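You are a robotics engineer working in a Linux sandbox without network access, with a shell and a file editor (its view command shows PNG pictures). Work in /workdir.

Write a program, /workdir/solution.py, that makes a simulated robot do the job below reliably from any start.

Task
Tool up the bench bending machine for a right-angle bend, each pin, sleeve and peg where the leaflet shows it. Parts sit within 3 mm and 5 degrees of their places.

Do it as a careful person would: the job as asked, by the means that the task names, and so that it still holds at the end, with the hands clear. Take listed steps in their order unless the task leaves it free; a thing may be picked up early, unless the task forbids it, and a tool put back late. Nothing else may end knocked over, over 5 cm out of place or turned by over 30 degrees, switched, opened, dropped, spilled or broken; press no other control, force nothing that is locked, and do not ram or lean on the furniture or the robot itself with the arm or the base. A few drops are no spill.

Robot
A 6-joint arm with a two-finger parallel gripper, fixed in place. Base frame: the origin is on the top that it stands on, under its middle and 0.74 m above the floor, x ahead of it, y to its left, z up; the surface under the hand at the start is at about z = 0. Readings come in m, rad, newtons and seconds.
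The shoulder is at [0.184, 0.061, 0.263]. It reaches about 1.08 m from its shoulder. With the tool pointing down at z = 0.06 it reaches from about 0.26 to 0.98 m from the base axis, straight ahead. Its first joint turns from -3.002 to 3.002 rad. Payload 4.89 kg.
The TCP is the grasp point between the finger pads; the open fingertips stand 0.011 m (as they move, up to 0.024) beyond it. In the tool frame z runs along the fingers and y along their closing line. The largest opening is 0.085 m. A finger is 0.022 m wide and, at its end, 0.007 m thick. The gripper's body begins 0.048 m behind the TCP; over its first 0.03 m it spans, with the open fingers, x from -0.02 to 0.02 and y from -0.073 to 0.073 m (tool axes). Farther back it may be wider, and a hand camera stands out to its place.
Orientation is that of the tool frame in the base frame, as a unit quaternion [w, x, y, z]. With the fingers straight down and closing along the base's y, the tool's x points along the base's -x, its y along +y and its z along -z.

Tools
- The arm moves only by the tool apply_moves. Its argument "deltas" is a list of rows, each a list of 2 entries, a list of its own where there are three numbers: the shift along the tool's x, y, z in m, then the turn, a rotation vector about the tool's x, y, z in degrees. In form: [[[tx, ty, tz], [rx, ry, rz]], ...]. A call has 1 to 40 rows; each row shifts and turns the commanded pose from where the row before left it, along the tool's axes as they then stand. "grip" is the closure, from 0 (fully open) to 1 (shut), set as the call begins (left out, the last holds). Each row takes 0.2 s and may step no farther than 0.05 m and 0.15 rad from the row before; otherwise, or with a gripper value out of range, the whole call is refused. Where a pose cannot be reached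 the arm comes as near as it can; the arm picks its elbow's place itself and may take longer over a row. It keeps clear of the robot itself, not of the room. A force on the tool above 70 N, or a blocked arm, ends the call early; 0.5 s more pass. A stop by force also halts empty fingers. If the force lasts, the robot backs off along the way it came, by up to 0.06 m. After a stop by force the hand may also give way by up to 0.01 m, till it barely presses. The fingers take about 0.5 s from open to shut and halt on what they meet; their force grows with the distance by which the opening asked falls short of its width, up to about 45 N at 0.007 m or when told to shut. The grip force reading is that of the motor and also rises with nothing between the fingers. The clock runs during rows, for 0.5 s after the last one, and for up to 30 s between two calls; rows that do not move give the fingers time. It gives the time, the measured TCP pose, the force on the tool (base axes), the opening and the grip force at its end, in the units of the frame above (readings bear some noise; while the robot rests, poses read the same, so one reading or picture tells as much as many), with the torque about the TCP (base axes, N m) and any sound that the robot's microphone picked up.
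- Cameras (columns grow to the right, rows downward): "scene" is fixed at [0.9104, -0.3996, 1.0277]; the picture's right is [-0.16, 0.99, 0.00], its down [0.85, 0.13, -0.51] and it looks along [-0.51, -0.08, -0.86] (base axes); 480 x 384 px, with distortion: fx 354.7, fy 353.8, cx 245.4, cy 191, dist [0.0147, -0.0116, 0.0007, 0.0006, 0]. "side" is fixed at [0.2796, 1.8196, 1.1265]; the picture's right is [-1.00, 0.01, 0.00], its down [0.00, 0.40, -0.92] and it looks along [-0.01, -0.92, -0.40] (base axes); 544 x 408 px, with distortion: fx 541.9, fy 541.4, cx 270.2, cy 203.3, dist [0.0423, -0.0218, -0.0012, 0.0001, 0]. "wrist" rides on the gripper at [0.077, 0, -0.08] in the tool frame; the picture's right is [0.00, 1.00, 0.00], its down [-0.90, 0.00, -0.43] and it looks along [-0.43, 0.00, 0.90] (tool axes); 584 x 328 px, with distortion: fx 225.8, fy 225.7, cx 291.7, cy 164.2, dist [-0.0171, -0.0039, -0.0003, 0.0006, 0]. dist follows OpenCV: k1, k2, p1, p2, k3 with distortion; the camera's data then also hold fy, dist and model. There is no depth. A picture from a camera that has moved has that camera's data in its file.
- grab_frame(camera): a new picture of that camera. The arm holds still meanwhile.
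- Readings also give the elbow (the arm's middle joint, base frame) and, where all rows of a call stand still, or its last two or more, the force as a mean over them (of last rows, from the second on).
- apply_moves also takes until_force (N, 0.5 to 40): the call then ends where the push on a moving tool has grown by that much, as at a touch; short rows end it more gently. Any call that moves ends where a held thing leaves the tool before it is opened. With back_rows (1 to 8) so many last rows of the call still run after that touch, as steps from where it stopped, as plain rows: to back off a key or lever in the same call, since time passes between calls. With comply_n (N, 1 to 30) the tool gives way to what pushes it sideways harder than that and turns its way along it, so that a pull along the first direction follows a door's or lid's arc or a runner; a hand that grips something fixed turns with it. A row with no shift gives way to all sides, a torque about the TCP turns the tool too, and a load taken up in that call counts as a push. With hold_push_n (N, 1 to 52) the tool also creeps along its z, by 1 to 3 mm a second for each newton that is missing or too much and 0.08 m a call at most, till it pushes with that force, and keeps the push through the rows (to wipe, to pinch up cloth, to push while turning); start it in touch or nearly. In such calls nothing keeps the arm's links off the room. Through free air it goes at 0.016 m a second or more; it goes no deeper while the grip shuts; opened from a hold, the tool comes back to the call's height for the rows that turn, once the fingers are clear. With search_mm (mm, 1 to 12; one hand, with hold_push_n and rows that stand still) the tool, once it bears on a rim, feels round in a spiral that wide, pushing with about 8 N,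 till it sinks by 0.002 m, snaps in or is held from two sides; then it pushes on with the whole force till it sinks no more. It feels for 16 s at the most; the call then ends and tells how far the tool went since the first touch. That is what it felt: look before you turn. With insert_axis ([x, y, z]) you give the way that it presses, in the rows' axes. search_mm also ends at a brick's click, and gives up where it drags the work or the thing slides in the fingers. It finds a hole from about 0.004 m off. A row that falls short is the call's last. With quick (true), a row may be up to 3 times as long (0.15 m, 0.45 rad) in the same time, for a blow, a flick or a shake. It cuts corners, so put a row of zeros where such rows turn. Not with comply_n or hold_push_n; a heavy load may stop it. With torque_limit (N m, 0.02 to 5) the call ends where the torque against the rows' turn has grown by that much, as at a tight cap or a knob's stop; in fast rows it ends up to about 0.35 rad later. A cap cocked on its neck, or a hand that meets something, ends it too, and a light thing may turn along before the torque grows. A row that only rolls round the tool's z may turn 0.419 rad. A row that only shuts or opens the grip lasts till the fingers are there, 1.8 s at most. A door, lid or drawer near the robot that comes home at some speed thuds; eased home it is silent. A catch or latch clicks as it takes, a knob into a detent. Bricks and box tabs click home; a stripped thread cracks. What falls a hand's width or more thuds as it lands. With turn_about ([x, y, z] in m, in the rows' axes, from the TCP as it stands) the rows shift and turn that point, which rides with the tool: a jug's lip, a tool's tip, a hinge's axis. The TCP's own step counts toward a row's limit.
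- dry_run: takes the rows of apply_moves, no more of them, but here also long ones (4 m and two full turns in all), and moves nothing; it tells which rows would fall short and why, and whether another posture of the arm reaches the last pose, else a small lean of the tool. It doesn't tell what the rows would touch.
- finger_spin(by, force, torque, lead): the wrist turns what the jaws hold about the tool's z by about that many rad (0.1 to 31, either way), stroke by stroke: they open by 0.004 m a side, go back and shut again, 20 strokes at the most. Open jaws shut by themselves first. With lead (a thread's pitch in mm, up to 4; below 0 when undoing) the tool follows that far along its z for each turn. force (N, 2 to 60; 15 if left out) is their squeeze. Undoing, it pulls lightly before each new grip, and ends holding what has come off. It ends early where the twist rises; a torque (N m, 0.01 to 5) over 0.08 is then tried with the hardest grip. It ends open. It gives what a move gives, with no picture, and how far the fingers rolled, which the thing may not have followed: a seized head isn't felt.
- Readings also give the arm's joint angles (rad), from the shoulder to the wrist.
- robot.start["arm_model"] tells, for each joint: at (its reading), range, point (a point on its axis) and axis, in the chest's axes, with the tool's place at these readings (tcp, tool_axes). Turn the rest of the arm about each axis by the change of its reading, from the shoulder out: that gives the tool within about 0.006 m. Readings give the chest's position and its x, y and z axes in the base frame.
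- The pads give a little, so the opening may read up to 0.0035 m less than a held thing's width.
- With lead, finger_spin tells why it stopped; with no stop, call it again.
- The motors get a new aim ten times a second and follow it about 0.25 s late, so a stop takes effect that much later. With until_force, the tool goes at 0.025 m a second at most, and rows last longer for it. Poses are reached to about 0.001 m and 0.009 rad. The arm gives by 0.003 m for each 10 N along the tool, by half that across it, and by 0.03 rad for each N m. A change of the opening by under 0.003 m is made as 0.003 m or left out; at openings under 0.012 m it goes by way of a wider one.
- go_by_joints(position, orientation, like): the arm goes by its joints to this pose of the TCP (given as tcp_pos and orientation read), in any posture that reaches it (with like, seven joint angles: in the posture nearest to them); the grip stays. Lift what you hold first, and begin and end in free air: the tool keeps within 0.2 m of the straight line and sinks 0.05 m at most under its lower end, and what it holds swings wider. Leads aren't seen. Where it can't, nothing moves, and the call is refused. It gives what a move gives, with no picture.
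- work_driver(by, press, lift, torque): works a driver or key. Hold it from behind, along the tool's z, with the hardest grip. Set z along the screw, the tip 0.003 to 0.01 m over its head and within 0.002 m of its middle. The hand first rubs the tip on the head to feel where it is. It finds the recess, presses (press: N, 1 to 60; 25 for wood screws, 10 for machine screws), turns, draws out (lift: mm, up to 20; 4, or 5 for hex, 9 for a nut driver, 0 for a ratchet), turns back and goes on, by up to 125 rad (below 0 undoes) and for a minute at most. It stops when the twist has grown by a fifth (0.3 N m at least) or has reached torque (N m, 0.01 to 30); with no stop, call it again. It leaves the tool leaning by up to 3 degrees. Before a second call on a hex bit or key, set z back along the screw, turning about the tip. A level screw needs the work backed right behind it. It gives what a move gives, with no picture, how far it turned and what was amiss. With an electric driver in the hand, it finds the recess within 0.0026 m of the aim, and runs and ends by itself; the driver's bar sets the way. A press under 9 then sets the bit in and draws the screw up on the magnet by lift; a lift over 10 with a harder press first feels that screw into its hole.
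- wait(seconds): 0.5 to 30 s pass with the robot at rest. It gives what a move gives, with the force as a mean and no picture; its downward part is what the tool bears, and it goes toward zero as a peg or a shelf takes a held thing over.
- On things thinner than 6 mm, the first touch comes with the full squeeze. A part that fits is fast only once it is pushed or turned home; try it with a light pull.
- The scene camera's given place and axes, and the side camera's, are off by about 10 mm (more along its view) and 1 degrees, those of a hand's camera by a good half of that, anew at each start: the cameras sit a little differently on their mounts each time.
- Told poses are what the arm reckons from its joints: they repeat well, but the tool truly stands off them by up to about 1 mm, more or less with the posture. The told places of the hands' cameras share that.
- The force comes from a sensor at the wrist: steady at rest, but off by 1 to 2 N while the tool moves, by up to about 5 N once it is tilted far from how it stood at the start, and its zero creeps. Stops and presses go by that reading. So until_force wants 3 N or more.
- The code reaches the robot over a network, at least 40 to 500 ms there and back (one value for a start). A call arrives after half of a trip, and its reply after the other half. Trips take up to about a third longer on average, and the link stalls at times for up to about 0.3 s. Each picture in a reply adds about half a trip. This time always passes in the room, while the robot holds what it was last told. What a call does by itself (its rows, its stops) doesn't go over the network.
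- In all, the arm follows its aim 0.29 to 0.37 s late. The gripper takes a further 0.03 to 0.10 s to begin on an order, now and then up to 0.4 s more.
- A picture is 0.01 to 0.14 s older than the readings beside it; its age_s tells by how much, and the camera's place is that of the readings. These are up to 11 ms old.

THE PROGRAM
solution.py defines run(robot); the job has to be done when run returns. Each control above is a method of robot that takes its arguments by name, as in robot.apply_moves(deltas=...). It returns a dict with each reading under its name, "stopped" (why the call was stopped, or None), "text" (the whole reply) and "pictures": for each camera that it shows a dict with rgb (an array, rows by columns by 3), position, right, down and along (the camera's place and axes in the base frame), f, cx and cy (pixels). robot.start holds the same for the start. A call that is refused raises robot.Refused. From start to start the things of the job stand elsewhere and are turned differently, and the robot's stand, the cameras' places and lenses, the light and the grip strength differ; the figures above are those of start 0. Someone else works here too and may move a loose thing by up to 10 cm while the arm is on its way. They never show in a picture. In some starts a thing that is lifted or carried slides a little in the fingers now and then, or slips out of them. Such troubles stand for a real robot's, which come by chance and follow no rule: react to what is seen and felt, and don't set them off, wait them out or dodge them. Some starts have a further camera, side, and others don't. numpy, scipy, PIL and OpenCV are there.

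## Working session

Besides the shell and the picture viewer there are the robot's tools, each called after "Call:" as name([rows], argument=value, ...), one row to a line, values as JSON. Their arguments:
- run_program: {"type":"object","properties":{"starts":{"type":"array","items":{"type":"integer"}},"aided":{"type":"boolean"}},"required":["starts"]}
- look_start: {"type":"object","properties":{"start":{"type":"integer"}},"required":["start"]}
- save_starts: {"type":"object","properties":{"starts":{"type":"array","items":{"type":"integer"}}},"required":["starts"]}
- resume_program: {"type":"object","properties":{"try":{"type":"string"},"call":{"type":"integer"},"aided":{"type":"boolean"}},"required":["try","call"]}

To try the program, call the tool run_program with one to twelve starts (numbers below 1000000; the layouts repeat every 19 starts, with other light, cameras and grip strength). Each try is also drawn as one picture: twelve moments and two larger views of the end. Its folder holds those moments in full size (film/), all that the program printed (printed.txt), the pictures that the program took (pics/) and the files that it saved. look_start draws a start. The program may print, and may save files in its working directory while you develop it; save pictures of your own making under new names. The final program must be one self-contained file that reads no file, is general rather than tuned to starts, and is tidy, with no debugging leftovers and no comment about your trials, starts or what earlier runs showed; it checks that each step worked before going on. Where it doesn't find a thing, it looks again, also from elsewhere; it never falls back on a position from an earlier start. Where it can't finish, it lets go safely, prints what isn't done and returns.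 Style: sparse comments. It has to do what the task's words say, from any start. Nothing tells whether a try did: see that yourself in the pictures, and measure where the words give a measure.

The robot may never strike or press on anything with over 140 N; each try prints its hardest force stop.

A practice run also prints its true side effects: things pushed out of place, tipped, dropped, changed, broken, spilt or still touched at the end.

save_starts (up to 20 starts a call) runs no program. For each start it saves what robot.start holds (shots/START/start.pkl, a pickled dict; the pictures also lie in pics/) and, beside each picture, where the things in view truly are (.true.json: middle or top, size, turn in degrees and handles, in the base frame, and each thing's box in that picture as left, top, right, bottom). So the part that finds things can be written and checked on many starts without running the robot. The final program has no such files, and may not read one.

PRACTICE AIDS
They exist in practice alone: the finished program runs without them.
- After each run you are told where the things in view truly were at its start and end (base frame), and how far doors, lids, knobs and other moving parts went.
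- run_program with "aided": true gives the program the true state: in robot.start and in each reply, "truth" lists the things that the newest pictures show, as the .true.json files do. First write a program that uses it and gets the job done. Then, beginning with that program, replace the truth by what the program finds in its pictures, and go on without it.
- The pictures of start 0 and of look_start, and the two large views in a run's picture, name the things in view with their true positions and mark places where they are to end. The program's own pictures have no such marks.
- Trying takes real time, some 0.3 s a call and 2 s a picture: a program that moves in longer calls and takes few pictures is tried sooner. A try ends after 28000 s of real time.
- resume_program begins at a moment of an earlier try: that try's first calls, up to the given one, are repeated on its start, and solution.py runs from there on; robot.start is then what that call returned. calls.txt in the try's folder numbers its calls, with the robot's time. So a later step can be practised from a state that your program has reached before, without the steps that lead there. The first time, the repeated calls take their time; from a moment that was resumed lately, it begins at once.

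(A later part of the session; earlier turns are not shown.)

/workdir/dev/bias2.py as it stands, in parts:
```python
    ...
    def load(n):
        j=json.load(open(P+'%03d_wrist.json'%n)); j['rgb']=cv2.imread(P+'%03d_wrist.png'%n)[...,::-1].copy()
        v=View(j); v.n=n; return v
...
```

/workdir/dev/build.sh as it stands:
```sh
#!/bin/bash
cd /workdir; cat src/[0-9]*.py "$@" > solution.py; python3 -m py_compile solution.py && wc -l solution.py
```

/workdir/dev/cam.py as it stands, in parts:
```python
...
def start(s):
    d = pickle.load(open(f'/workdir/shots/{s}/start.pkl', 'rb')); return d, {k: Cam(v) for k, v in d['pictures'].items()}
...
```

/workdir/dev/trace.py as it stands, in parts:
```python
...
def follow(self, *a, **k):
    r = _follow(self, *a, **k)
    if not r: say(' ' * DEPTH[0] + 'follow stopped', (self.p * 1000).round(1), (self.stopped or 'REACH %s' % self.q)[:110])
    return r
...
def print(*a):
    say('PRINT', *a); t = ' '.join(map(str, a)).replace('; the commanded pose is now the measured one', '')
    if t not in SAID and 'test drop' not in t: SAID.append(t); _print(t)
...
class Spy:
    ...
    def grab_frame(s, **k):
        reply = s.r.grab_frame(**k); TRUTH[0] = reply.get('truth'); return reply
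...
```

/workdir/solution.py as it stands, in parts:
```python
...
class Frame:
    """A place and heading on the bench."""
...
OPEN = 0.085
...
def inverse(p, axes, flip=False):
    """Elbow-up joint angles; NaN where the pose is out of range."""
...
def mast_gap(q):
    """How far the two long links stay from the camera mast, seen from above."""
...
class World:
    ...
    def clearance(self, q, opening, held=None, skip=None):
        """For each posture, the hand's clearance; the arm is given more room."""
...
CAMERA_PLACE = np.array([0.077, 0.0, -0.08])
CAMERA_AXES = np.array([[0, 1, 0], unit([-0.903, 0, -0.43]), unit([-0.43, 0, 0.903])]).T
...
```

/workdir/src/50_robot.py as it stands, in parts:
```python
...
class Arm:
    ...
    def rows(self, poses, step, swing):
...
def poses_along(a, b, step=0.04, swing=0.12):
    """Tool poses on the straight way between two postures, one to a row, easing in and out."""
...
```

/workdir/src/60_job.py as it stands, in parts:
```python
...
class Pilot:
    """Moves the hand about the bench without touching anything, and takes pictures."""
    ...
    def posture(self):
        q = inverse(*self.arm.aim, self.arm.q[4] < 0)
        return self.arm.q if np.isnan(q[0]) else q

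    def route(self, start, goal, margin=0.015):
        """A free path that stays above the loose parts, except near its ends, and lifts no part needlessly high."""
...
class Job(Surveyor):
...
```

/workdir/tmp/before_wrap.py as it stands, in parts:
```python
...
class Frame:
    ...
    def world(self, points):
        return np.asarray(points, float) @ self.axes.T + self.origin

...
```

Call:
run_program(starts=[103020,114001,114002,114003,114004,114005,114006,114007,114008,114009])

```text
start 103020: the program ran to its end; ended at 356 s after 181 calls; force stops 0; side effects: none; picture: runs/047_start103020/film.png
truly, at the start (base frame, m): hardened pin middle [0.737, -0.611, 0.039], turned 162.0 degrees; large former middle [-0.031, -0.365, 0.015], turned 155.0 degrees; hardened pin middle [0.576, -0.491, 0.039], turned 1.0 degrees; bright roller middle [0.406, -0.279, 0.015], turned -57.0 degrees; hardened pin middle [0.533, -0.712, 0.043], turned 147.0 degrees; stop sleeve middle [0.109, -0.424, 0.019], turned -55.0 degrees; angle peg middle [0.49, -0.684, 0.03], turned 147.0 degrees; leaflet middle [-0.168, -0.526, 0.133], turned 158.0 degrees
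truly, at the end (base frame, m): hardened pin middle [0.309, -0.514, 0.081], turned 127.0 degrees; large former middle [0.309, -0.514, 0.087], turned -147.0 degrees; hardened pin middle [0.457, -0.534, 0.081], turned -9.0 degrees; bright roller middle [0.288, -0.434, 0.087], turned -79.0 degrees; hardened pin middle [0.287, -0.435, 0.081], turned 133.0 degrees; stop sleeve middle [0.457, -0.534, 0.091], turned -15.0 degrees; angle peg middle [0.251, -0.613, 0.074], turned 130.0 degrees; pin holder middle [0.527, -0.675, 0.014], turned 147.0 degrees

start 114001: the program ran to its end; ended at 414 s after 183 calls; force stops 0; side effects: none; picture: runs/047_start114001/film.png
truly, at the start (base frame, m): hardened pin middle [0.415, -0.727, 0.039], turned 97.0 degrees; large former middle [-0.018, -0.334, 0.015], turned -59.0 degrees; hardened pin middle [0.323, -0.75, 0.039], turned 150.0 degrees; bright roller middle [0.316, -0.536, 0.015], turned 34.0 degrees; hardened pin middle [0.495, -0.844, 0.039], turned -157.0 degrees; stop sleeve middle [-0.155, -0.424, 0.019], turned 118.0 degrees; angle peg middle [0.251, -0.833, 0.024], turned 131.0 degrees
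truly, at the end (base frame, m): hardened pin middle [0.136, -0.537, 0.081], turned 69.0 degrees; large former middle [0.131, -0.619, 0.087], turned -21.0 degrees; hardened pin middle [0.266, -0.684, 0.081], turned 145.0 degrees; bright roller middle [0.136, -0.537, 0.087], turned 16.0 degrees; hardened pin middle [0.131, -0.619, 0.081], turned 173.0 degrees; stop sleeve middle [0.266, -0.684, 0.091], turned 163.0 degrees; angle peg middle [0.046, -0.695, 0.074], turned 111.0 degrees; pin holder middle [0.374, -0.812, 0.014], turned 131.0 degrees

start 114002: the program ran to its end; ended at 508 s after 236 calls; force stops 0; side effects: none; picture: runs/047_start114002/film.png
truly, at the start (base frame, m): hardened pin middle [0.737, -0.611, 0.039], turned 162.0 degrees; large former middle [-0.031, -0.365, 0.015], turned 155.0 degrees; hardened pin middle [0.576, -0.491, 0.039], turned 1.0 degrees; bright roller middle [0.406, -0.279, 0.015], turned -57.0 degrees; hardened pin middle [0.533, -0.712, 0.043], turned 147.0 degrees; stop sleeve middle [0.109, -0.424, 0.019], turned -55.0 degrees; angle peg middle [0.49, -0.684, 0.03], turned 147.0 degrees; pin holder middle [0.527, -0.675, 0.014], turned 147.0 degrees
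truly, at the end (base frame, m): hardened pin middle [0.458, -0.533, 0.081], turned -175.0 degrees; large former middle [0.31, -0.513, 0.087], turned -163.0 degrees; hardened pin middle [0.288, -0.434, 0.081], turned -26.0 degrees; bright roller middle [0.288, -0.434, 0.087], turned -78.0 degrees; hardened pin middle [0.31, -0.513, 0.081], turned 140.0 degrees; stop sleeve middle [0.457, -0.533, 0.091], turned -6.0 degrees; angle peg middle [0.251, -0.612, 0.074], turned 130.0 degrees
The pin in the centre of the turntable: stopped on the way: stopped in row 9: the held thing left the tool; the commanded pose is now the measured one

start 114003: the program ran to its end; ended at 596 s after 293 calls; force stops 0; side effects: none; picture: runs/047_start114003/film.png
truly, at the start (base frame, m): hardened pin middle [0.541, -0.649, 0.039], turned -84.0 degrees; large former middle [0.284, -0.38, 0.015], turned 37.0 degrees; hardened pin middle [0.452, -0.516, 0.039], turned 7.0 degrees; bright roller middle [-0.021, -0.369, 0.015], turned -135.0 degrees; hardened pin middle [0.31, -0.726, 0.039], turned -103.0 degrees; stop sleeve middle [-0.078, -0.327, 0.019], turned -48.0 degrees; angle peg middle [0.391, -0.724, 0.03], turned 134.0 degrees
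truly, at the end (base frame, m): hardened pin middle [0.176, -0.543, 0.081], turned -109.0 degrees; large former middle [0.176, -0.543, 0.087], turned 27.0 degrees; hardened pin middle [0.314, -0.601, 0.081], turned 75.0 degrees; bright roller middle [0.176, -0.462, 0.087], turned -92.0 degrees; hardened pin middle [0.177, -0.462, 0.081], turned -115.0 degrees; stop sleeve middle [0.315, -0.601, 0.091], turned 29.0 degrees; angle peg middle [0.095, -0.624, 0.074], turned 115.0 degrees; pin holder middle [0.429, -0.723, 0.014], turned 134.0 degrees
The pin in the centre of the turntable: stopped on the way: stopped in row 7: the held thing left the tool; the commanded pose is now the measured one
The bright roller on the front right pin: it slipped out of the fingers

start 114004: the program ran to its end; ended at 572 s after 240 calls; force stops 0; side effects: none; picture: runs/047_start114004/film.png
truly, at the start (base frame, m): hardened pin middle [0.522, -0.615, 0.039], turned 104.0 degrees; large former middle [0.009, -0.285, 0.015], turned -67.0 degrees; hardened pin middle [0.406, -0.697, 0.043], turned 131.0 degrees; bright roller middle [0.197, -0.271, 0.015], turned -96.0 degrees; hardened pin middle [0.503, -0.682, 0.039], turned -118.0 degrees; stop sleeve middle [0.001, -0.394, 0.019], turned -143.0 degrees; angle peg middle [0.306, -0.685, 0.024], turned -180.0 degrees
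truly, at the end (base frame, m): hardened pin middle [0.192, -0.509, 0.081], turned 74.0 degrees; large former middle [0.192, -0.51, 0.087], turned -20.0 degrees; hardened pin middle [0.329, -0.566, 0.081], turned 129.0 degrees; bright roller middle [0.191, -0.427, 0.087], turned -94.0 degrees; hardened pin middle [0.191, -0.427, 0.081], turned -138.0 degrees; stop sleeve middle [0.329, -0.566, 0.091], turned -28.0 degrees; angle peg middle [0.111, -0.591, 0.074], turned -116.0 degrees; pin holder middle [0.402, -0.735, 0.014], turned 131.0 degrees
The pin in the centre of the turntable: it slipped out of the fingers

start 114005: the program ran to its end; ended at 655 s after 299 calls; force stops 0; side effects: none; picture: runs/047_start114005/film.png
truly, at the start (base frame, m): hardened pin middle [0.478, -0.712, 0.039], turned 42.0 degrees; large former middle [-0.132, -0.297, 0.015], turned -39.0 degrees; hardened pin middle [0.464, -0.596, 0.039], turned -103.0 degrees; bright roller middle [0.106, -0.234, 0.015], turned -132.0 degrees; hardened pin middle [0.471, -0.643, 0.039], turned 142.0 degrees; stop sleeve middle [-0.08, -0.371, 0.019], turned 89.0 degrees; angle peg middle [0.393, -0.53, 0.024], turned -25.0 degrees
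truly, at the end (base frame, m): hardened pin middle [0.276, -0.605, 0.081], turned 54.0 degrees; large former middle [0.148, -0.528, 0.087], turned 34.0 degrees; hardened pin middle [0.159, -0.447, 0.081], turned -134.0 degrees; bright roller middle [0.16, -0.447, 0.087], turned -107.0 degrees; hardened pin middle [0.148, -0.528, 0.081], turned 112.0 degrees; stop sleeve middle [0.276, -0.605, 0.091], turned 154.0 degrees; angle peg middle [0.056, -0.596, 0.074], turned -68.0 degrees; pin holder middle [0.373, -0.74, 0.014], turned 127.0 degrees
The pin in the centre of the turntable: stopped on the way: stopped in row 12: the held thing left the tool; the commanded pose is now the measured one
The pin in the left rail: it slipped out of the fingers
The pin in the left rail: it slipped out of the fingers

start 114006: the program ran to its end; ended at 618 s after 324 calls; force stops 0; side effects: none; picture: runs/047_start114006/film.png
truly, at the start (base frame, m): hardened pin middle [0.496, -0.531, 0.039], turned -68.0 degrees; large former middle [-0.072, -0.34, 0.015], turned 10.0 degrees; hardened pin middle [0.422, -0.424, 0.039], turned 159.0 degrees; bright roller middle [0.229, -0.346, 0.015], turned -112.0 degrees; hardened pin middle [0.403, -0.776, 0.039], turned -126.0 degrees; stop sleeve middle [-0.146, -0.264, 0.019], turned 145.0 degrees; angle peg middle [0.238, -0.748, 0.03], turned 140.0 degrees
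truly, at the end (base frame, m): hardened pin middle [0.496, -0.531, 0.039], turned -68.0 degrees; large former middle [-0.072, -0.34, 0.015], turned 10.0 degrees; hardened pin middle [0.422, -0.424, 0.039], turned 159.0 degrees; bright roller middle [0.229, -0.346, 0.015], turned -112.0 degrees; hardened pin middle [0.403, -0.776, 0.039], turned -126.0 degrees; stop sleeve middle [-0.146, -0.264, 0.019], turned 145.0 degrees; angle peg middle [0.238, -0.748, 0.03], turned 140.0 degrees
n the centre of the turntable: no way there
The pin in the centre of the turntable: no way there
The pin in the centre of the turntable: no way there
The pin in the centre of the turntable: no way there
The pin in the centre of the turntable: no way there
The pin in the centre of the turntable: no way there
The pin in the centre of the turntable: no way there
The pin in the centre of the turntable: no way there
The pin in the centre of the turntable: no way there
The pin in the centre of the turntable: no way there
The pin front right in the turntable: no way there
The pin front right in the turntable: no way there
The pin front right in the turntable: no way there
The pin front right in the turntable: no way there
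The pin front right in the turntable: no way there
The pin front right in the turntable: no way there
The pin front right in the turntable: no way there
The pin front right in the turntable: no way there
The pin front right in the turntable: no way there
The pin front right in the turntable: no way there
The pin front right in the turntable: no way there
The pin front right in the turntable: no way there
The pin in the left rail: no way there
The pin in the left rail: no way there
The pin in the left rail: no way there
The pin in the left rail: no way there
The pin in the left rail: no way there
The pin in the left rail: no way there
The pin in the left rail: no way there
The pin in the left rail: no way there
The pin in the left rail: no way there
The pin in the left rail: no way there
The pin in the left rail: no way there
The pin in the left rail: no way there
The angle peg in the 90 degree hole: no way there
The angle peg in the 90 degree hole: no way there
The angle peg in the 90 degree hole: no way there
The angle peg in the 90 degree hole: no way there
The angle peg in the 90 degree hole: no way there
The angle peg in the 90 degree hole: no way there
The angle peg in the 90 degree hole: no way there
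The angle peg in the 90 degree hole: no way there
The angle peg in the 90 degree hole: no way there
The angle peg in the 90 degree hole: no way there
The angle peg in the 90 degree hole: no way there
The angle peg in the 90 degree hole: no way there
Not done: pin in the centre of the turntable
Not done: pin front right in the turntable
Not done: pin in the left rail
Not done: stop sleeve on the pin in the left rail
Not done: bright roller on the front right pin
Not done: large former on the centre pin
Not done: angle peg in the 90 degree hole

start 114007: the program ran to its end; ended at 389 s after 176 calls; force stops 0; side effects: none; picture: runs/047_start114007/film.png
truly, at the start (base frame, m): hardened pin middle [0.417, -0.656, 0.039], turned 60.0 degrees; large former middle [-0.148, -0.3, 0.015], turned 64.0 degrees; hardened pin middle [0.442, -0.603, 0.039], turned 14.0 degrees; bright roller middle [0.238, -0.457, 0.015], turned 31.0 degrees; hardened pin middle [0.208, -0.91, 0.039], turned -102.0 degrees; stop sleeve middle [-0.04, -0.393, 0.019], turned -10.0 degrees; angle peg middle [0.171, -0.871, 0.024], turned 163.0 degrees; pin holder middle [0.3, -0.833, 0.014], turned 125.0 degrees
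truly, at the end (base frame, m): hardened pin middle [0.096, -0.533, 0.081], turned 35.0 degrees; large former middle [0.081, -0.614, 0.087], turned 136.0 degrees; hardened pin middle [0.081, -0.614, 0.081], turned -13.0 degrees; bright roller middle [0.095, -0.533, 0.087], turned 13.0 degrees; hardened pin middle [0.207, -0.694, 0.081], turned -100.0 degrees; stop sleeve middle [0.207, -0.694, 0.091], turned 48.0 degrees; angle peg middle [-0.013, -0.679, 0.074], turned 143.0 degrees; pin holder middle [0.3, -0.833, 0.014], turned 125.0 degrees

start 114008: the program ran to its end; ended at 411 s after 184 calls; force stops 0; side effects: none; picture: runs/047_start114008/film.png
truly, at the start (base frame, m): hardened pin middle [0.539, -0.465, 0.039], turned -113.0 degrees; large former middle [0.097, -0.29, 0.015], turned 150.0 degrees; hardened pin middle [0.562, -0.604, 0.043], turned 146.0 degrees; bright roller middle [-0.023, -0.24, 0.015], turned 74.0 degrees; hardened pin middle [0.665, -0.739, 0.039], turned 112.0 degrees; stop sleeve middle [0.006, -0.44, 0.019], turned -20.0 degrees; angle peg middle [0.465, -0.762, 0.024], turned -164.0 degrees
truly, at the end (base frame, m): hardened pin middle [0.267, -0.438, 0.081], turned -138.0 degrees; large former middle [0.283, -0.519, 0.087], turned -170.0 degrees; hardened pin middle [0.43, -0.547, 0.081], turned 136.0 degrees; bright roller middle [0.267, -0.438, 0.087], turned 124.0 degrees; hardened pin middle [0.283, -0.519, 0.081], turned 85.0 degrees; stop sleeve middle [0.43, -0.547, 0.091], turned 45.0 degrees; angle peg middle [0.22, -0.614, 0.074], turned 179.0 degrees; pin holder middle [0.568, -0.642, 0.014], turned 146.0 degrees

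start 114009: the program ran to its end; ended at 469 s after 222 calls; force stops 0; side effects: none; picture: runs/047_start114009/film.png
truly, at the start (base frame, m): hardened pin middle [0.583, -0.701, 0.039], turned 40.0 degrees; large former middle [-0.009, -0.323, 0.015], turned -123.0 degrees; hardened pin middle [0.48, -0.46, 0.039], turned 18.0 degrees; bright roller middle [0.282, -0.262, 0.015], turned -152.0 degrees; hardened pin middle [0.435, -0.758, 0.039], turned 110.0 degrees; stop sleeve middle [-0.129, -0.381, 0.019], turned -10.0 degrees; angle peg middle [0.501, -0.558, 0.024], turned 56.0 degrees; pin holder middle [0.454, -0.657, 0.014], turned 141.0 degrees
truly, at the end (base frame, m): hardened pin middle [0.183, -0.506, 0.081], turned 14.0 degrees; large former middle [0.183, -0.506, 0.087], turned -77.0 degrees; hardened pin middle [0.175, -0.424, 0.081], turned -15.0 degrees; bright roller middle [0.175, -0.424, 0.087], turned -173.0 degrees; hardened pin middle [0.326, -0.549, 0.081], turned 144.0 degrees; stop sleeve middle [0.326, -0.549, 0.091], turned 45.0 degrees; angle peg middle [0.111, -0.594, 0.074], turned 21.0 degrees
The pin in the left rail: stopped on the way: stopped in row 4: the held thing left the tool; the commanded pose is now the measured one
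```

View /workdir/runs/047_start114006/film.png

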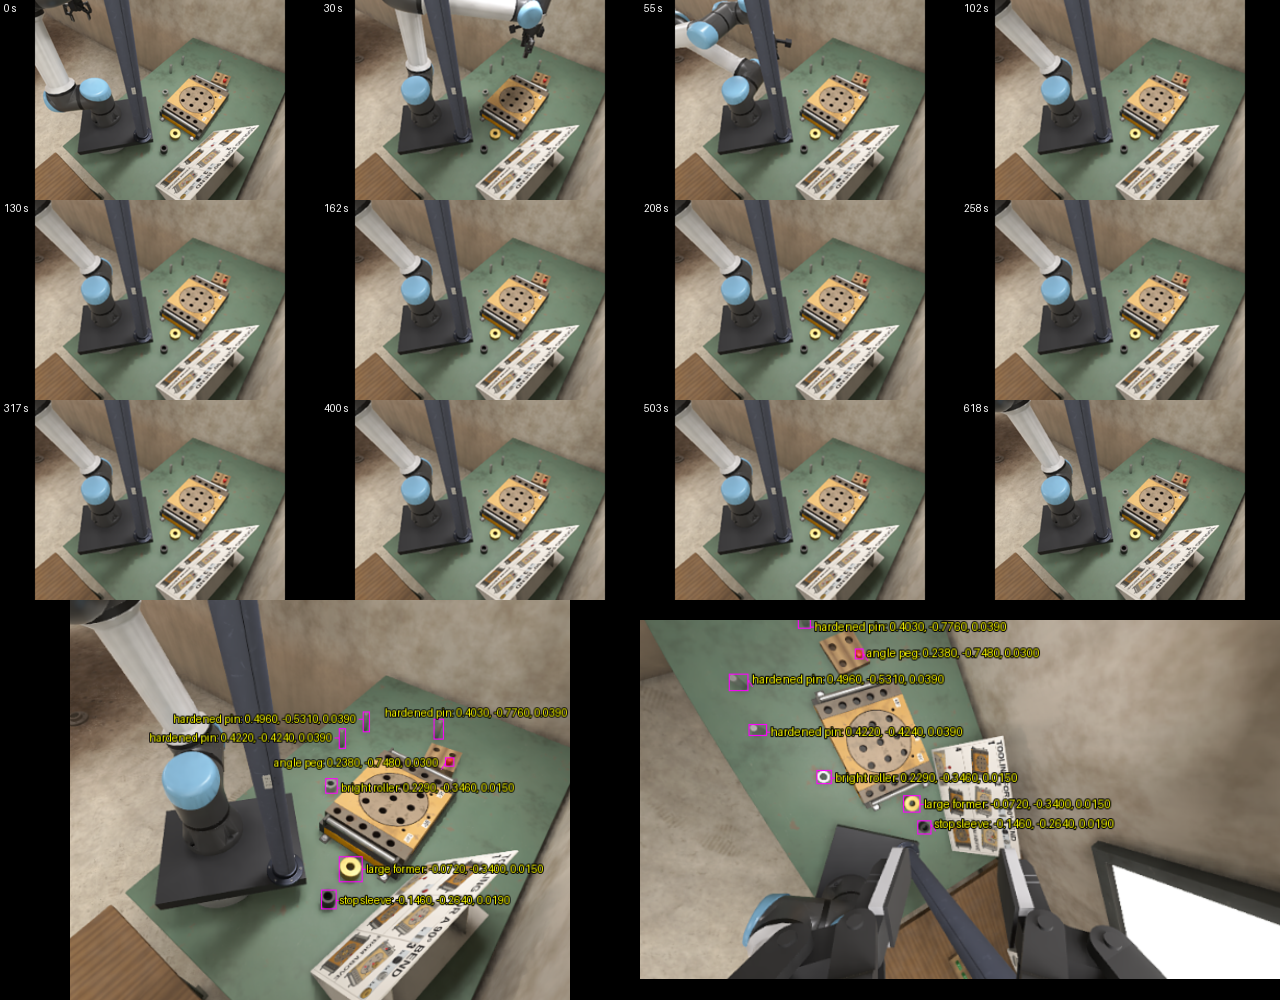

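```bash
cd /workdir/runs/047_start114006 && ls . pics | head -80 && uniq -c printed.txt && head -90 calls.txt | cut -c1-260
```

```text
.:
calls.txt
film
film.png
pics
printed.txt
solution.py

pics:
000_scene.json
000_scene.png
000_side.json
000_side.png
000_wrist.json
000_wrist.png
004_wrist.json
004_wrist.png
006_wrist.json
006_wrist.png
009_wrist.json
009_wrist.png
011_wrist.json
011_wrist.png
014_wrist.json
014_wrist.png
017_wrist.json
017_wrist.png
019_wrist.json
019_wrist.png
022_wrist.json
022_wrist.png
024_wrist.json
024_wrist.png
027_wrist.json
027_wrist.png
029_wrist.json
029_wrist.png
033_wrist.json
033_wrist.png
     12 The pin in the centre of the turntable: no way there
     12 The pin front right in the turntable: no way there
     12 The pin in the left rail: no way there
     12 The angle peg in the 90 degree hole: no way there
     12 The pin in the centre of the turntable: no way there
     12 The pin front right in the turntable: no way there
     12 The pin in the left rail: no way there
     12 The angle peg in the 90 degree hole: no way there
      1 Not done: pin in the centre of the turntable
      1 Not done: pin front right in the turntable
      1 Not done: pin in the left rail
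      1 Not done: stop sleeve on the pin in the left rail
      1 Not done: bright roller on the front right pin
      1 Not done: large former on the centre pin
      1 Not done: angle peg in the 90 degree hole
1 1.0 s apply_moves
2 12.2 s apply_moves
3 12.4 s grab_frame
4 15.1 s apply_moves
5 15.3 s grab_frame
6 18.4 s apply_moves
7 18.6 s grab_frame
8 21.0 s apply_moves
9 21.2 s grab_frame
10 24.1 s apply_moves
11 24.3 s grab_frame
12 29.6 s apply_moves
13 29.8 s grab_frame
14 32.8 s apply_moves
15 32.9 s grab_frame
16 35.9 s apply_moves
17 36.1 s grab_frame
18 39.5 s apply_moves
19 39.7 s grab_frame
20 43.7 s apply_moves
21 43.9 s grab_frame
22 48.7 s apply_moves
23 48.8 s grab_frame
24 54.8 s apply_moves
25 55.0 s grab_frame
26 84.4 s apply_moves
27 85.5 s apply_moves
28 86.5 s apply_moves
29 87.6 s apply_moves
30 88.7 s apply_moves
31 89.7 s apply_moves
32 90.8 s apply_moves
33 91.9 s apply_moves
34 92.9 s apply_moves
35 94.6 s apply_moves
36 95.7 s apply_moves
37 96.7 s apply_moves
38 97.9 s apply_moves
39 99.4 s apply_moves
40 100.4 s apply_moves
41 101.5 s apply_moves
42 103.0 s apply_moves
43 104.1 s apply_moves
44 105.2 s apply_moves
45 106.7 s apply_moves
46 107.8 s apply_moves
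47 108.8 s apply_moves
48 110.4 s apply_moves
49 111.5 s apply_moves
50 112.6 s apply_moves
51 114.1 s apply_moves
52 115.2 s apply_moves
53 116.3 s apply_moves
54 118.7 s apply_moves
55 119.7 s apply_moves
56 120.9 s apply_moves
57 124.1 s apply_moves
58 125.2 s apply_moves
59 126.2 s apply_moves
60 130.2 s apply_moves
61 131.3 s apply_moves
62 132.3 s apply_moves
63 137.1 s apply_moves
64 138.2 s apply_moves
65 139.3 s apply_moves
66 145.1 s apply_moves
67 146.2 s apply_moves
68 147.3 s apply_moves
69 154.0 s apply_moves
70 155.1 s apply_moves
71 156.2 s apply_moves
72 157.6 s apply_moves
73 158.7 s apply_moves
74 159.7 s apply_moves
75 161.2 s apply_moves
76 162.3 s apply_moves
77 163.4 s apply_moves
78 164.9 s apply_moves
79 166.0 s apply_moves
80 167.1 s apply_moves
81 168.6 s apply_moves
82 169.7 s apply_moves
83 170.8 s apply_moves
84 172.4 s apply_moves
85 173.4 s apply_moves
86 174.5 s apply_moves
87 176.1 s apply_moves
88 177.2 s apply_moves
89 178.3 s apply_moves
90 180.7 s apply_moves
```

```bash
cd /workdir && cat src/10_arm.py src/20_world.py dev/trace.py
```

```text
# ---------------------------------------------------------------- the arm's geometry

AXIS = np.array([0.06, 0.0, 0.263])
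UPPER, FORE, SIDE, WRIST, HAND = 0.425, 0.392, 0.134, 0.100, 0.242
LOW = np.array([-2.92, -1.6, 0.35, -1.1, -2.8, -2.98])
HIGH = np.array([2.92, 1.9, 2.74, 4.7, 2.8, 2.98])
MAST = np.array([-0.0709, -0.1679])
OPEN = 0.085


def planar(u, v, h):
    return np.stack(np.broadcast_arrays(u, v, h), -1)


def joints_of(q):
    """Elbow, wrist and the wrist link's direction, in the arm's own plane."""
    pitch = q[..., 1] + q[..., 2]
    elbow = UPPER * planar(np.sin(q[..., 1]), 0, np.cos(q[..., 1]))
    wrist = elbow + FORE * planar(np.sin(pitch), 0, np.cos(pitch))
    return elbow, wrist, pitch - q[..., 3]


def forward(q):
    _, wrist, phi = joints_of(q)
    swing = rot(Z, q[..., 0])
    axes = swing @ rot(Y, phi) @ rot(X, np.pi / 2 - q[..., 4]) @ rot(Z, -q[..., 5]) @ DOWN
    centre = wrist + planar(WRIST * np.cos(phi), SIDE, -WRIST * np.sin(phi))
    return AXIS + apply(swing, centre) + HAND * axes[..., 2], axes


def inverse(p, axes, flip=False):
    """Elbow-up joint angles; NaN where the pose is out of range."""
    w = p - HAND * axes[..., 2] - AXIS
    with np.errstate(invalid='ignore'):
        reach = np.sqrt(w[..., 0] ** 2 + w[..., 1] ** 2 - SIDE ** 2)
        q1 = np.arctan2(w[..., 1], w[..., 0]) - np.arctan2(SIDE, reach)
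        m = rot(Z, -q1) @ axes @ DOWN
        bend = np.arcsin(np.clip(-m[..., 1, 2], -1, 1))
        phi = np.arctan2(m[..., 0, 2], m[..., 2, 2])
        bend, phi = np.where(flip, np.pi - bend, bend), np.where(flip, phi + np.pi, phi)
        n = rot(X, -bend) @ rot(Y, -phi) @ m
        u, h = reach - WRIST * np.cos(phi), w[..., 2] + WRIST * np.sin(phi)
        q3 = np.arccos((u * u + h * h - UPPER ** 2 - FORE ** 2) / (2 * UPPER * FORE))
        q2 = np.arctan2(u, h) - np.arctan2(FORE * np.sin(q3), UPPER + FORE * np.cos(q3))
        q4 = (q2 + q3 - phi + 1.34) % (2 * np.pi) - 1.34
        q = np.stack([q1, q2, q3, q4, np.pi / 2 - bend, -np.arctan2(n[..., 1, 0], n[..., 0, 0])], -1)
        good = np.all((q >= LOW) & (q <= HIGH), -1) & (np.abs(np.sin(q[..., 4])) > 0.25)
    return np.where(good[..., None], q, np.nan)


def tip_reach(opening):
    return 0.0105 + 0.0571 * (np.sqrt(1 - ((opening / 2 - 0.005) / 0.0571) ** 2) - 0.754)


def hand_balls(opening):
    """Balls (x, y, z, r) that cover the gripper and its camera, in the tool frame."""
    e, h = tip_reach(opening), opening / 2
    side = [(x, h + 0.004, e - 0.004, 0.004) for x in (-0.007, 0, 0.007)]
    side += [(x, h + 0.005, e - 0.012, 0.005) for x in (-0.006, 0.006)]
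    side += [(x, h + y, e - 0.001, 0.001) for x in (-0.01, 0.01) for y in (0.001, 0.006)]
    for y, z, r in [(h + 0.007, e - 0.022, 0.007), (h + 0.008, e - 0.033, 0.008), (h + 0.017, e - 0.052, 0.014),
                    (h / 2 + 0.038, e / 2 - 0.068, 0.015), (0.057, -0.085, 0.016), (h / 2 + 0.008, -0.058, 0.014)]:
        side += [(-0.005, y, z, r), (0.005, y, z, r)]
    side += [(0, 0.02, -0.075, 0.026), (-0.042, 0.008, -0.092, 0.018), (-0.042, 0.008, -0.113, 0.018)]
    middle = [(0, 0, z, 0.041) for z in np.arange(-0.11, -0.27, -0.03)]
    middle += [(0.085, 0, -0.1, 0.028), (0.055, 0, -0.115, 0.016)]
    return np.array(side + [(x, -y, z, r) for x, y, z, r in side] + middle)


def string_of(a, b, count):
    return a[..., None, :] + (b - a)[..., None, :] * np.linspace(0, 1, count)[:, None]


ARM_RADII = np.repeat([0.052, 0.06, 0.042, 0.044, 0.044], [8, 3, 11, 4, 4])
KNUCKLE = 0.082  # room round the forearm's end, which stands out beyond the wrist


def arm_balls(q):
    """Centres of the balls that cover upper arm, elbow, forearm and the two wrist links."""
    elbow, wrist, phi = joints_of(q)
    v, link = np.array([0, 1.0, 0]), planar(np.cos(phi), 0, -np.sin(phi))
    balls = np.concatenate([
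        string_of(0 * elbow + 0.138 * v, elbow + 0.138 * v, 8),
        string_of(elbow + 0.02 * v, elbow + 0.147 * v, 3),
        string_of(elbow + 0.007 * v, wrist + 0.007 * v, 11),
        string_of(wrist - 0.013 * v, wrist + SIDE * v, 4),
        string_of(wrist + SIDE * v - 0.01 * link, wrist + SIDE * v + 0.11 * link, 4)], -2)
    return apply(rot(Z, q[..., :1]), balls) + AXIS


def body_balls(q):
    """Centres and radii of balls over all of the robot that can stand in a camera's way."""
    fixed = [string_of(np.r_[MAST, 0.11], np.r_[MAST, 1.0], 30), string_of(AXIS - 0.16 * UP, AXIS + 0.02 * UP, 5),
             AXIS + rot(Z, q[0])[:, 1] * [[0.08], [0.15]]]
    return np.vstack([arm_balls(q)] + fixed), np.r_[ARM_RADII, np.repeat([0.032, 0.072, 0.065], [30, 5, 2])]


def box_gap(points, low, high):
    d = np.maximum(np.asarray(low) - points, points - np.asarray(high))
    return norm(np.maximum(d, 0)) + np.minimum(d.max(-1), 0)


def rod_gap(points, a, b):
    along, off = b - a, points - a
    t = np.clip(np.einsum('...i,...i', off, along) / (norm(along) ** 2 + 1e-12), 0, 1)
    return norm(off - t[..., None] * along)


def plate_gap(points):
    slab = box_gap(points, (-0.125, -0.216, 0.057), (0.151, 0.132, 0.103))
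    return np.minimum(slab, np.maximum(norm(points[..., :2]) - 0.125, points[..., 2] - 0.06))


def mast_gap(q):
    """How far the two long links stay from the camera mast, seen from above."""
    elbow, wrist, _ = joints_of(q)
    mast = apply(rot(Z, -q[..., 0]), np.r_[MAST, 0] - AXIS * [1, 1, 0])
    e, f = elbow[..., 0], (wrist - elbow)[..., 0] / FORE
    gaps = [rod_gap(mast, planar(0 * e, 0.138, 0), planar(e, 0.138, 0)) - 0.0279,
            rod_gap(mast, planar(e + 0.03 * f, 0.007, 0), planar(e + 0.36 * f, 0.007, 0)) - 0.0256]
    for s, v, r in [(0, 0.155, 0.08), (-0.0171, 0.0522, 0.0781), (0.0528, 0.035, 0.0755),
                    (0.3269, 0.0293, 0.0779), (0.4035, 0.0055, 0.0402)]:
        gaps.append(norm(mast - planar(e + s * f, v, 0)) - r)
    return np.min(gaps, 0) - 0.03


def self_gap(q, arm, hand, radii):
    """Clearance, beyond what the controller insists on, between the robot's own parts."""
    points, r = np.concatenate([arm[:, 22:], hand], 1), np.r_[ARM_RADII[22:], radii]
    v = rot(Z, q[:, :1])[..., 1]
    column = rod_gap(points, AXIS - 0.16 * UP, AXIS + 0.02 * UP) - 0.082
    shoulder = rod_gap(points, AXIS + 0.038 * v, AXIS + 0.158 * v) - 0.082
    upper = rod_gap(points, arm[:, :1], arm[:, 7:8]) - 0.068
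    mast = norm(points[..., :2] - MAST) - 0.055
    near = (np.min([column, shoulder, upper, mast], 0) - r).min(1)
    fore = (rod_gap(hand, arm[:, 11:12], arm[:, 21:22]) - 0.055 - radii).min(1)
    return np.min([near, fore, mast_gap(q) - 0.005], 0)


# ---------------------------------------------------------------- the bench and what is on it


def tint(middle, spread, glare=0):
    """Likeness of pixels by their logs of red over green, blue over green and brightness, less the bench's."""
    return lambda logs, glaring: np.maximum(1 / (1 + (norm((logs - middle) / spread) / 2) ** 4), glare * glaring)


def redness(logs, _):
    return np.clip(4 * logs[..., 0] + 3.2 * np.minimum(logs[..., 1], 0) - 1.9, 0, 1)


# A kind of part: a stack of cylinders (from, to, radius) along its axis, its bore, the rounding of its ends.
Kind = namedtuple('Kind', 'name stack bore fillet colour')
PIN = Kind('pin', ((-0.039, 0.039, 0.0098),), 0, 0.002,
           tint((0.15, 0.08, 0), (0.055, 0.09, 0.7), 0.7))
STOP = Kind('stop sleeve', ((-0.019, 0.019, 0.019),), 0.0115, 0.001,
            tint((0.17, 0.12, -0.65), (0.05, 0.06, 0.3)))
ROLLER = Kind('bright roller', ((-0.015, 0.015, 0.019),), 0.0115, 0.001,
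              tint((0.15, 0.13, 0.3), (0.05, 0.07, 0.35), 0.7))
FORMER = Kind('large former', ((-0.015, 0.015, 0.029),), 0.0115, 0.001,
              tint((0.29, -0.38, 0.2), (0.07, 0.11, 0.7), 0.6))
PEG = Kind('angle peg', ((-0.024, -0.002, 0.004), (-0.002, 0.005, 0.008), (0.005, 0.024, 0.011)), 0, 0.005, redness)

# One quarter of the machine: top, roller, base and foot.
MACHINE_BOXES = [((-1, -1, 0), (0.161, 0.131, TOP)), ((-1, -1, 0), (0.188, 0.119, TOP)),
                 ((-1, -1, 0), (0.188, 0.135, 0.044)), ((0.1, 0.084, 0), (0.213, 0.114, 0.016))]
BENCH = ((-0.66, -0.39), (0.6, 0.39))
HOLDER = ((-0.052, -0.054, 0), (0.052, 0.054, 0.028))
LEAFLET = (0.21, 0.193, 0.265)
SAG = 0.02  # room under a carried part, in case it slides in the fingers


class Part:
    def __init__(self, kind, centre, axis=UP, span=None):
        self.kind, self.centre, self.axis = kind, np.array(centre, float), unit(axis)
        self.half, self.radius = kind.stack[-1][1:]
        self.span = span or 2 * self.radius

    def gap(self, points):
        off = points - self.centre
        along = off @ self.axis
        across = np.sqrt(np.maximum(norm(off) ** 2 - along ** 2, 0))
        gaps = []
        for low, high, radius in self.kind.stack:
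            a, b = np.maximum(low - along, along - high), across - radius
            gaps.append(np.hypot(np.maximum(a, 0), np.maximum(b, 0)) + np.minimum(np.maximum(a, b), 0))
        return np.min(gaps, 0)

    def balls(self):
        """Small balls just inside the outline."""
        u = unit(np.cross(self.axis, np.eye(3)[np.argmin(np.abs(self.axis))]))
        angles = np.linspace(0, 2 * np.pi, 12 if self.kind.bore else 4, endpoint=False)[:, None]
        ring, r = np.cos(angles) * u + np.sin(angles) * np.cross(self.axis, u), 0.004
        rings = [self.centre + s * self.axis + (radius - r) * ring for low, high, radius in self.kind.stack
                 for s in np.linspace(low + r, high - r, 2 + int((high - low) / 0.02))]
        return np.c_[np.vstack(rings), np.full(len(rings) * len(ring), r)]

    def upright(self):
        return abs(self.axis[2]) > 0.985

    def moved(self, p, axes):
        return Part(self.kind, axes @ self.centre + p, axes @ self.axis)

    def seen_from(self, p, axes):
        return self.moved(-axes.T @ p, axes.T)

    def clamped(self, span):
        """The part, given in the tool frame, once the closing pads have lined it up."""
        return Part(self.kind, self.centre * [1, 0, 1],
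                    self.axis * ([0, 1, 0] if abs(self.axis[1]) > 0.7 else [1, 0, 1]), span)


class World:
    def __init__(self, machine):
        self.machine, self.holder, self.leaflet = machine, None, None
        self.parts, self.leaflet_margin = [], 0.009
        self.ceiling = LEAFLET[2]  # until the bench is surveyed, everything below counts as taken

    def without(self, part):
        other = copy.copy(self)
        other.parts = [each for each in self.parts if each is not part]
        return other

    def including(self, part):
        other = self.without(part)
        other.parts.append(part)
        return other

    def machine_gap(self, points):
        local = np.abs(self.machine.local(points))
        return np.min([box_gap(local, *box) for box in MACHINE_BOXES], 0)

    def holder_gap(self, points):
        return box_gap(self.holder.local(points), *HOLDER) if self.holder else 1

    def leaflet_gap(self, points):
        x, y, z = np.moveaxis(self.leaflet.local(points), -1, 0)
        outside = np.stack([np.abs(x) - LEAFLET[0], np.maximum(0.5 * z - 0.866 * y, y - LEAFLET[1]),
                            z - LEAFLET[2]], -1)
        return np.maximum(norm(np.maximum(outside, 0)) * (outside.max(-1) > 0), outside.max(-1)) - self.leaflet_margin

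    def gap(self, points, skip=None, floor=0):
        """Distance from points to the nearest thing that must not be touched."""
        local = self.machine.local(points)
        gaps = np.min([points[..., 2] - floor, 0.38 - local[..., 1], local[..., 0] + 0.64], 0)
        things = [(self.machine.origin, 0.25, self.machine_gap), (np.zeros(3), 0.29, lambda at: plate_gap(at) - 0.003)]
        things += [(part.centre, 0.04, part.gap) for part in self.parts if part is not skip]
        if self.holder:
            things.append((self.holder.origin, 0.08, self.holder_gap))
        if self.leaflet:
            things.append((self.leaflet.world([0, 0.1, 0.1]), 0.29, self.leaflet_gap))
        for centre, size, gap in things:
            near = norm(points - centre) < size + 0.1
            if near.any():
                gaps[near] = np.minimum(gaps[near], gap(points[near]))
        return gaps

    def bears(self, part):
        """Whether a part rests on something, neither floating nor sunk into the bench."""
        solid, balls = self.without(part), part.balls()
        solid.leaflet = None
        return balls[:, 2].min() > 0 and (solid.gap(balls[:, :3]) - balls[:, 3]).min() < 0.008

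    def march(self, origins, rays):
        """How far each ray runs before it meets something."""
        depth, going = np.zeros(len(rays)), np.arange(len(rays))
        origins = np.broadcast_to(origins, rays.shape)
        for _ in range(45):
            gaps = self.gap(origins[going] + rays[going] * depth[going, None]) + 0.0005
            depth[going] += np.clip(gaps * 1.1, -0.01, 0.1)
            going = going[(np.abs(gaps) > 0.0004) & (depth[going] < 0.9)]
        return depth

    def height(self, spots):
        """Height of the top of whatever stands at the spots; the robot's plate only overhangs them."""
        flat = spots.reshape(-1, 3) * [1, 1, 0]
        start = np.where(plate_gap(flat + 0.08 * UP) < 0.005, 0.05, 0.15)
        return (start + 0.0005 - self.march(flat + start[:, None] * UP, 0 * flat - UP)).reshape(spots.shape[:-1])

    def clearance(self, q, opening, held=None, skip=None):
        """For each posture, the hand's clearance; the arm is given more room."""
        q = np.atleast_2d(q)
        out, good = np.full(len(q), -1.0), ~np.isnan(q[:, 0])
        q = q[good]
        if not len(q):
            return out
        p, axes = forward(q)
        balls = hand_balls(opening)
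        count = len(balls)
        if held:
            balls = np.vstack([balls, held.balls()])
        arm, hand = arm_balls(q), np.einsum('nij,kj->nki', axes, balls[:, :3]) + p[:, None]
        hand[:, count:, 2] -= SAG
        knuckle = arm[:, 21] + 0.02 * unit(arm[:, 21] - arm[:, 11])
        gaps = np.min([(self.gap(hand, skip, self.ceiling) - balls[:, 3]).min(1),
                       (self.gap(arm[:, 11:], None, self.ceiling) - ARM_RADII[11:] - 0.01).min(1),
                       self.gap(knuckle, None, self.ceiling) - KNUCKLE], 0)
        own = self_gap(q, arm, hand[:, :count], balls[:count, 3])
        out[good] = np.where(own < 0, np.minimum(gaps, own), gaps)
        return out


def between(a, b, step=0.02):
    """Postures on the straight way from a to b."""
    count = int(np.abs((b - a) * [1, 1, 0.8, 0.5, 0.4, 0.2]).sum() * 0.6 / step) + 2
    return np.linspace(a, b, count)


def find_path(start, goal, free, rng):
    """Postures joined by free straight ways: two random trees, then shortcuts."""
    def clear(a, b):
        return free(between(a, b)).all()

    if clear(start, goal):
        return [start, goal]
    trees = [[(start, None)], [(goal, None)]]
    low, high = np.minimum(start, goal), np.maximum(start, goal)
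    for attempt in range(600):
        spread = min(0.25 + attempt / 150, 1.2)
        aim = np.clip(rng.uniform(low - spread, high + spread), LOW, HIGH)
        ends = []
        for tree in trees[::1 - 2 * (attempt % 2)]:
            nearest = int(np.argmin(norm((np.array([node for node, _ in tree]) - aim) * [1, 1, 1, 0.6, 0.6, 0.3])))
            way = between(tree[nearest][0], aim)
            reached = np.argmin(np.r_[free(way), False])
            whole = reached == len(way)
            if not whole and reached < 4:
                break
            aim = way[-1 if whole else reached - 2]
            tree.append((aim, nearest))
            ends.append(whole)
        if len(ends) == 2 and ends[1]:
            break
    else:
        return None
    halves = []
    for tree in trees:
        half, index = [], len(tree) - 1
        while index is not None:
            node, index = tree[index]
            half.append(node)
        halves.append(half)
    path = halves[0][::-1] + halves[1][1:]
    for _ in range(40):
        i, j = sorted(rng.choice(len(path) - 1, 2, replace=False)) if len(path) > 2 else (0, 0)
        a, b = (path[k] + rng.choice([0, rng.random(), 1]) * (path[k + 1] - path[k]) for k in (i, j))
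        if i < j and clear(a, b):
            path = path[:i + 1] + [a, b] + path[j + 1:]
            path = [node for k, node in enumerate(path) if k == 0 or norm(node - path[k - 1]) > 1e-9]
    return path




# ==== development tracing (not part of the final program)
import pickle, time, traceback
np.set_printoptions(precision=3, suppress=True, linewidth=170)
LOG = []; REC = []; T0 = time.time()
def say(*a):
    LOG.append('%4d ' % (time.time() - T0) + ' '.join(str(x) for x in a))
def short(x):
    if isinstance(x, Part): return '%s@%s ax%s' % (x.kind.name[-6:], (x.centre * 1000).round(1), x.axis.round(2))
    if isinstance(x, Kind): return x.name
    if isinstance(x, Slot): return x.kind.name + ' ' + x.name
    if isinstance(x, Frame): return 'F%s %.1f' % ((x.origin[:2] * 1000).round(1), np.degrees(x.yaw))
    if isinstance(x, (Grasp, Place)): return 'cost %.1f lean %d %s' % (x.cost, np.degrees(np.arcsin(x.way[0][1][2, 0])), 'F' * int(x.entry[4] < 0))
    if isinstance(x, View): return 'v%d' % getattr(x, 'n', -1)
    if isinstance(x, (list, tuple)): return '[' + ', '.join(short(y) for y in x) + ']'
    if isinstance(x, (float, np.floating)): return '%.4g' % x
    if isinstance(x, np.ndarray) and x.size > 6: return 'arr%s' % (x.shape,)
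    return str(x)
DEPTH = [0]; JOB = [None]
def wrap(cls, name, after=None, enter=False):
    f = getattr(cls, name)
    def g(self, *a, **k):
        if isinstance(self, Pilot): JOB[0] = self
        head = ' ' * DEPTH[0] + name + '(' + ', '.join(short(x) for x in list(a) + list(k.values())) + ')'
        if enter: say(head)
        DEPTH[0] += 1
        try: r = f(self, *a, **k)
        except Exception as e:
            DEPTH[0] -= 1; say(head, '!!', repr(e)[:150]); raise
        DEPTH[0] -= 1
        if not enter or r is not None: say(head if not enter else ' ' * DEPTH[0] + name, '->', short(r), after(self, *a) if after else '')
        return r
    setattr(cls, name, g)
for n in ('seek', 'leaflet', 'holder'): wrap(Finder, n)
for n in ('advance', 'search', 'examine', 'inspect', 'put', 'set_down', 'verify', 'approach'): wrap(Job, n, enter=True)
for n in ('pick', 'press_home', 'recheck', 'look_at', 'flip_wrist', 'rise'): wrap(Job, n, lambda s, *a: 'p%s o%.4f' % ((s.arm.p * 1000).round(1), s.arm.opening))
wrap(Job, 'confirm_machine'); Job.confirm_machine = (lambda f: lambda s, g: bool(f(s, g)))(Surveyor.confirm_machine)
_cg = Job.check_grip
def check_grip(self, v, d):
    say(' ' * DEPTH[0] + 'believed', short(self.held), 'o%.4f' % self.arm.opening); return _cg(self, v, d)
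Job.check_grip = check_grip
_ra = Job.realign
def realign(self, views):
    r = _ra(self, views); say(' ' * DEPTH[0] + 'REALIGN', short(views), (r * 1000).round(1), short(self.world.machine)); return r
Job.realign = realign
wrap(Job, 'check_grip', lambda s, v, d: short(s.held) + ' v%d' % (len(REC) - 1))
wrap(Job, 'lower', lambda s, pl, d: 'off %s f%s' % (((s.arm.p - pl.way[-1][0]) * 1000).round(1), s.arm.force.round(0)))
wrap(Arm, 'press', lambda s, *a: 'p%s f%s %s' % ((s.p * 1000).round(1), s.force.round(0), (s.stopped or '')[:90]))
_follow = Arm.follow
def follow(self, *a, **k):
    r = _follow(self, *a, **k)
    if not r: say(' ' * DEPTH[0] + 'follow stopped', (self.p * 1000).round(1), (self.stopped or 'REACH %s' % self.q)[:110])
    return r
Arm.follow = follow
_merit = Finder.merit
def merit(self, part):
    m = _merit(self, part)
    import sys
    who = sys._getframe(1).f_code.co_name
    if who in ('verify', 'inspect', 'misses', 'in_hand') and (who != 'misses' or m < 0.2): say(' ' * DEPTH[0] + 'merit', who, '%.2f' % m, short(part))
    return m
Finder.merit = merit
_print = print; SAID = []
def print(*a):
    say('PRINT', *a); t = ' '.join(map(str, a)).replace('; the commanded pose is now the measured one', '')
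    if t not in SAID and 'test drop' not in t: SAID.append(t); _print(t)
_init = View.__init__
def init(self, picture):
    _init(self, picture); self.picture = picture
View.__init__ = init
_snap = Pilot.snap
def snap(self):
    v = _snap(self); v.n = len(REC); w = self.world
    REC.append(dict(picture=dict(v.picture, rgb=cv2.imencode('.png', v.rgb)[1]), q=self.arm.q, p=self.arm.p, axes=self.arm.axes, opening=self.arm.opening, truth=TRUTH[0],
                    held=self.held and (self.held.kind.name, self.held.centre, self.held.axis), parts=[(p.kind.name, p.centre, p.axis) for p in w.parts],
                    holder=w.holder and (*w.holder.origin[:2], w.holder.yaw), leaflet=w.leaflet and (*w.leaflet.origin[:2], w.leaflet.yaw)))
    return v
Pilot.snap = snap
_run = run
TRUTH = [None]; LATEST = {}
def true_loose(kind):
    return [(np.array(t['centre']), t['tilt']) for r in REC[-6:] for t in r['truth'] or [] if t['name'].endswith(kind.name)]
_ex = Job.examine
def examine(self, part):
    r = _ex(self, part); T = true_loose(part.kind)
    if T:
        c, tilt = min(T[::-1], key=lambda t: norm(t[0] - (r or part).centre))
        say(' ' * DEPTH[0] + 'TRUTH', 'found' if r else 'rejected', 'err %.1f' % (1000 * norm(c - (r or part).centre)), part.kind.name, 'local', (self.world.machine.local(c) * 1000).round(), 'tilt', tilt, 'v%d' % (len(REC) - 1))
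    return r
Job.examine = examine
class Spy:
    def __init__(s, r): s.r = r
    def __getattr__(s, n): return getattr(s.r, n)
    def grab_frame(s, **k):
        reply = s.r.grab_frame(**k); TRUTH[0] = reply.get('truth'); return reply
def run(robot):
    robot = Spy(robot)
    try: _run(robot)
    except Exception: print(traceback.format_exc()[-900:])
    finally:
        job = JOB[0]; m = job.world.machine
        print('cpu', round(time.process_time()), 'views', len(REC), 'machine', short(m))
        open('log.txt', 'w').write('\n'.join(LOG) + '\n')
        pickle.dump(dict(rec=REC, mount=job.mount, machine=(*m.origin[:2], m.yaw), truth=None, bench=job.bench), open('survey.pkl', 'wb'))
```

```bash
cd /workdir && cat runs/047_start114006/pics/033_wrist.json; cat > dev/stuck.py <<'E'
import sys, json, glob; sys.path.insert(0,'/workdir')
from solution import *
np.set_printoptions(precision=3, suppress=True, linewidth=170)
def pose(f):
    j=json.load(open(f)); j=j.get('camera',j) if isinstance(j.get('camera'),dict) else j
    C=np.c_[j['right'],j['down'],j['along']]; A=C@CAMERA_AXES.T
    u,_,v=np.linalg.svd(A); A=u@v
    return np.array(j['position'])-A@CAMERA_PLACE, A
if __name__=='__main__':
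    w=World(Frame(0.100,-0.507,np.arctan2(-583+507,14-100)-np.pi/2))
    for f in sorted(glob.glob('runs/047_start114006/pics/*wrist.json')):
        p,A=pose(f); q=inverse(p,A); print(f[-14:],p,q,w.clearance(q,OPEN), mast_gap(q))
E
python3 dev/stuck.py
```

```text
{"position": [0.1241, -0.2498, 0.443], "right": [-0.9871, 0.1497, -0.0577], "down": [0.1301, 0.9573, 0.2579], "along": [0.0939, 0.247, -0.9644], "f": 225.8, "cx": 291.7, "cy": 164.2, "fy": 225.7, "dist": [-0.0171, -0.0039, -0.0003, 0.0006, 0], "model": "radial", "age_s": 0.025}000_wrist.json [0.621 0.097 0.353] [-0.066  0.167  1.629  1.798  1.57  -0.067] [0.077] 0.1786625979646316
004_wrist.json [ 0.234 -0.618  0.342] [-1.631  0.525  1.145  1.272  1.248  0.368] [0.056] 0.06595027054525601
006_wrist.json [ 0.07  -0.594  0.313] [-1.869  0.397  1.394  1.461  1.361  0.171] [0.028] 0.006572514517880643
009_wrist.json [ 0.186 -0.454  0.326] [-1.459 -0.089  2.042  2.126  1.818  1.521] [0.041] 0.10020237198427354
011_wrist.json [ 0.304 -0.437  0.317] [-1.26   0.089  1.799  1.806  1.716  1.98 ] [0.04] 0.1079091054492021
014_wrist.json [ 0.349 -0.741  0.321] [-1.31   0.605  1.216  2.137  1.761  2.808] [0.031] 0.1339337818572638
017_wrist.json [ 0.169 -0.522  0.362] [-1.629  0.126  1.631  1.662  1.548  0.156] [0.085] 0.06542478117248916
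019_wrist.json [-0.071 -0.499  0.335] [-1.842  0.155  1.767  1.838  2.123 -0.917] [0.044] 0.03256656338641592
022_wrist.json [-0.024 -0.603  0.323] [-1.777  0.23   1.771  2.259  1.965 -1.92 ] [0.039] 0.03129904554815262
024_wrist.json [ 0.128 -0.852  0.364] [-1.563  0.948  0.437  1.484  1.875 -2.718] [0.075] 0.13702916464051035
027_wrist.json [ 0.582 -0.589  0.314] [-0.972  0.875  0.619  1.346  1.717 -0.716] [0.036] 0.24498698896237056
029_wrist.json [ 0.38  -0.097  0.314] [-0.328 -0.264  2.206  1.849  2.104  1.846] [0.032] 0.13074389689358165
033_wrist.json [ 0.139 -0.19   0.35 ] [-2.092 -1.114  2.367  1.404  1.452  2.786] [0.071] 0.14176490149710894
```

```bash
cd /workdir && cat > dev/x12.py <<'E'


np.set_printoptions(precision=3, suppress=True, linewidth=170)
def run(robot):
    job = Job(robot); arm = job.arm
    print(robot.start['text'][:700]); print(arm.q, inverse(arm.p, arm.axes))
    job.world = World(Frame(0.100, -0.507, np.arctan2(-583 + 507, 14 - 100) - np.pi / 2)); job.world.ceiling = 0.1
    goal = np.array([-1.26, 0.089, 1.799, 1.806, 1.716, 1.98])
    path = job.route(job.posture(), goal); print(path)
    poses = [pose for a, b in zip(path, path[1:]) for pose in poses_along(a, b)]
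    print(robot.dry_run(deltas=arm.rows(poses, 0.045, 0.14)[:40])['text'][:600])
    print(arm.follow(poses), arm.text[:700])
E
cat > dev/x12pre.py <<'E'

_Pinit = Pilot.__init__
def _init(self, robot):
    if 'wrist' not in robot.start.get('pictures', {}) or 'joint angles' not in robot.start:
        first = robot.start.get('text', '')
        print('FIRST', first[:900])
        pictures = robot.grab_frame(camera='wrist')['pictures']
        robot.start = dict(robot.wait(seconds=0.5), pictures=pictures)
    _Pinit(self, robot)
Pilot.__init__ = _init
E
dev/build.sh dev/x12pre.py dev/x12.py
```

```text
1933 solution.py
```

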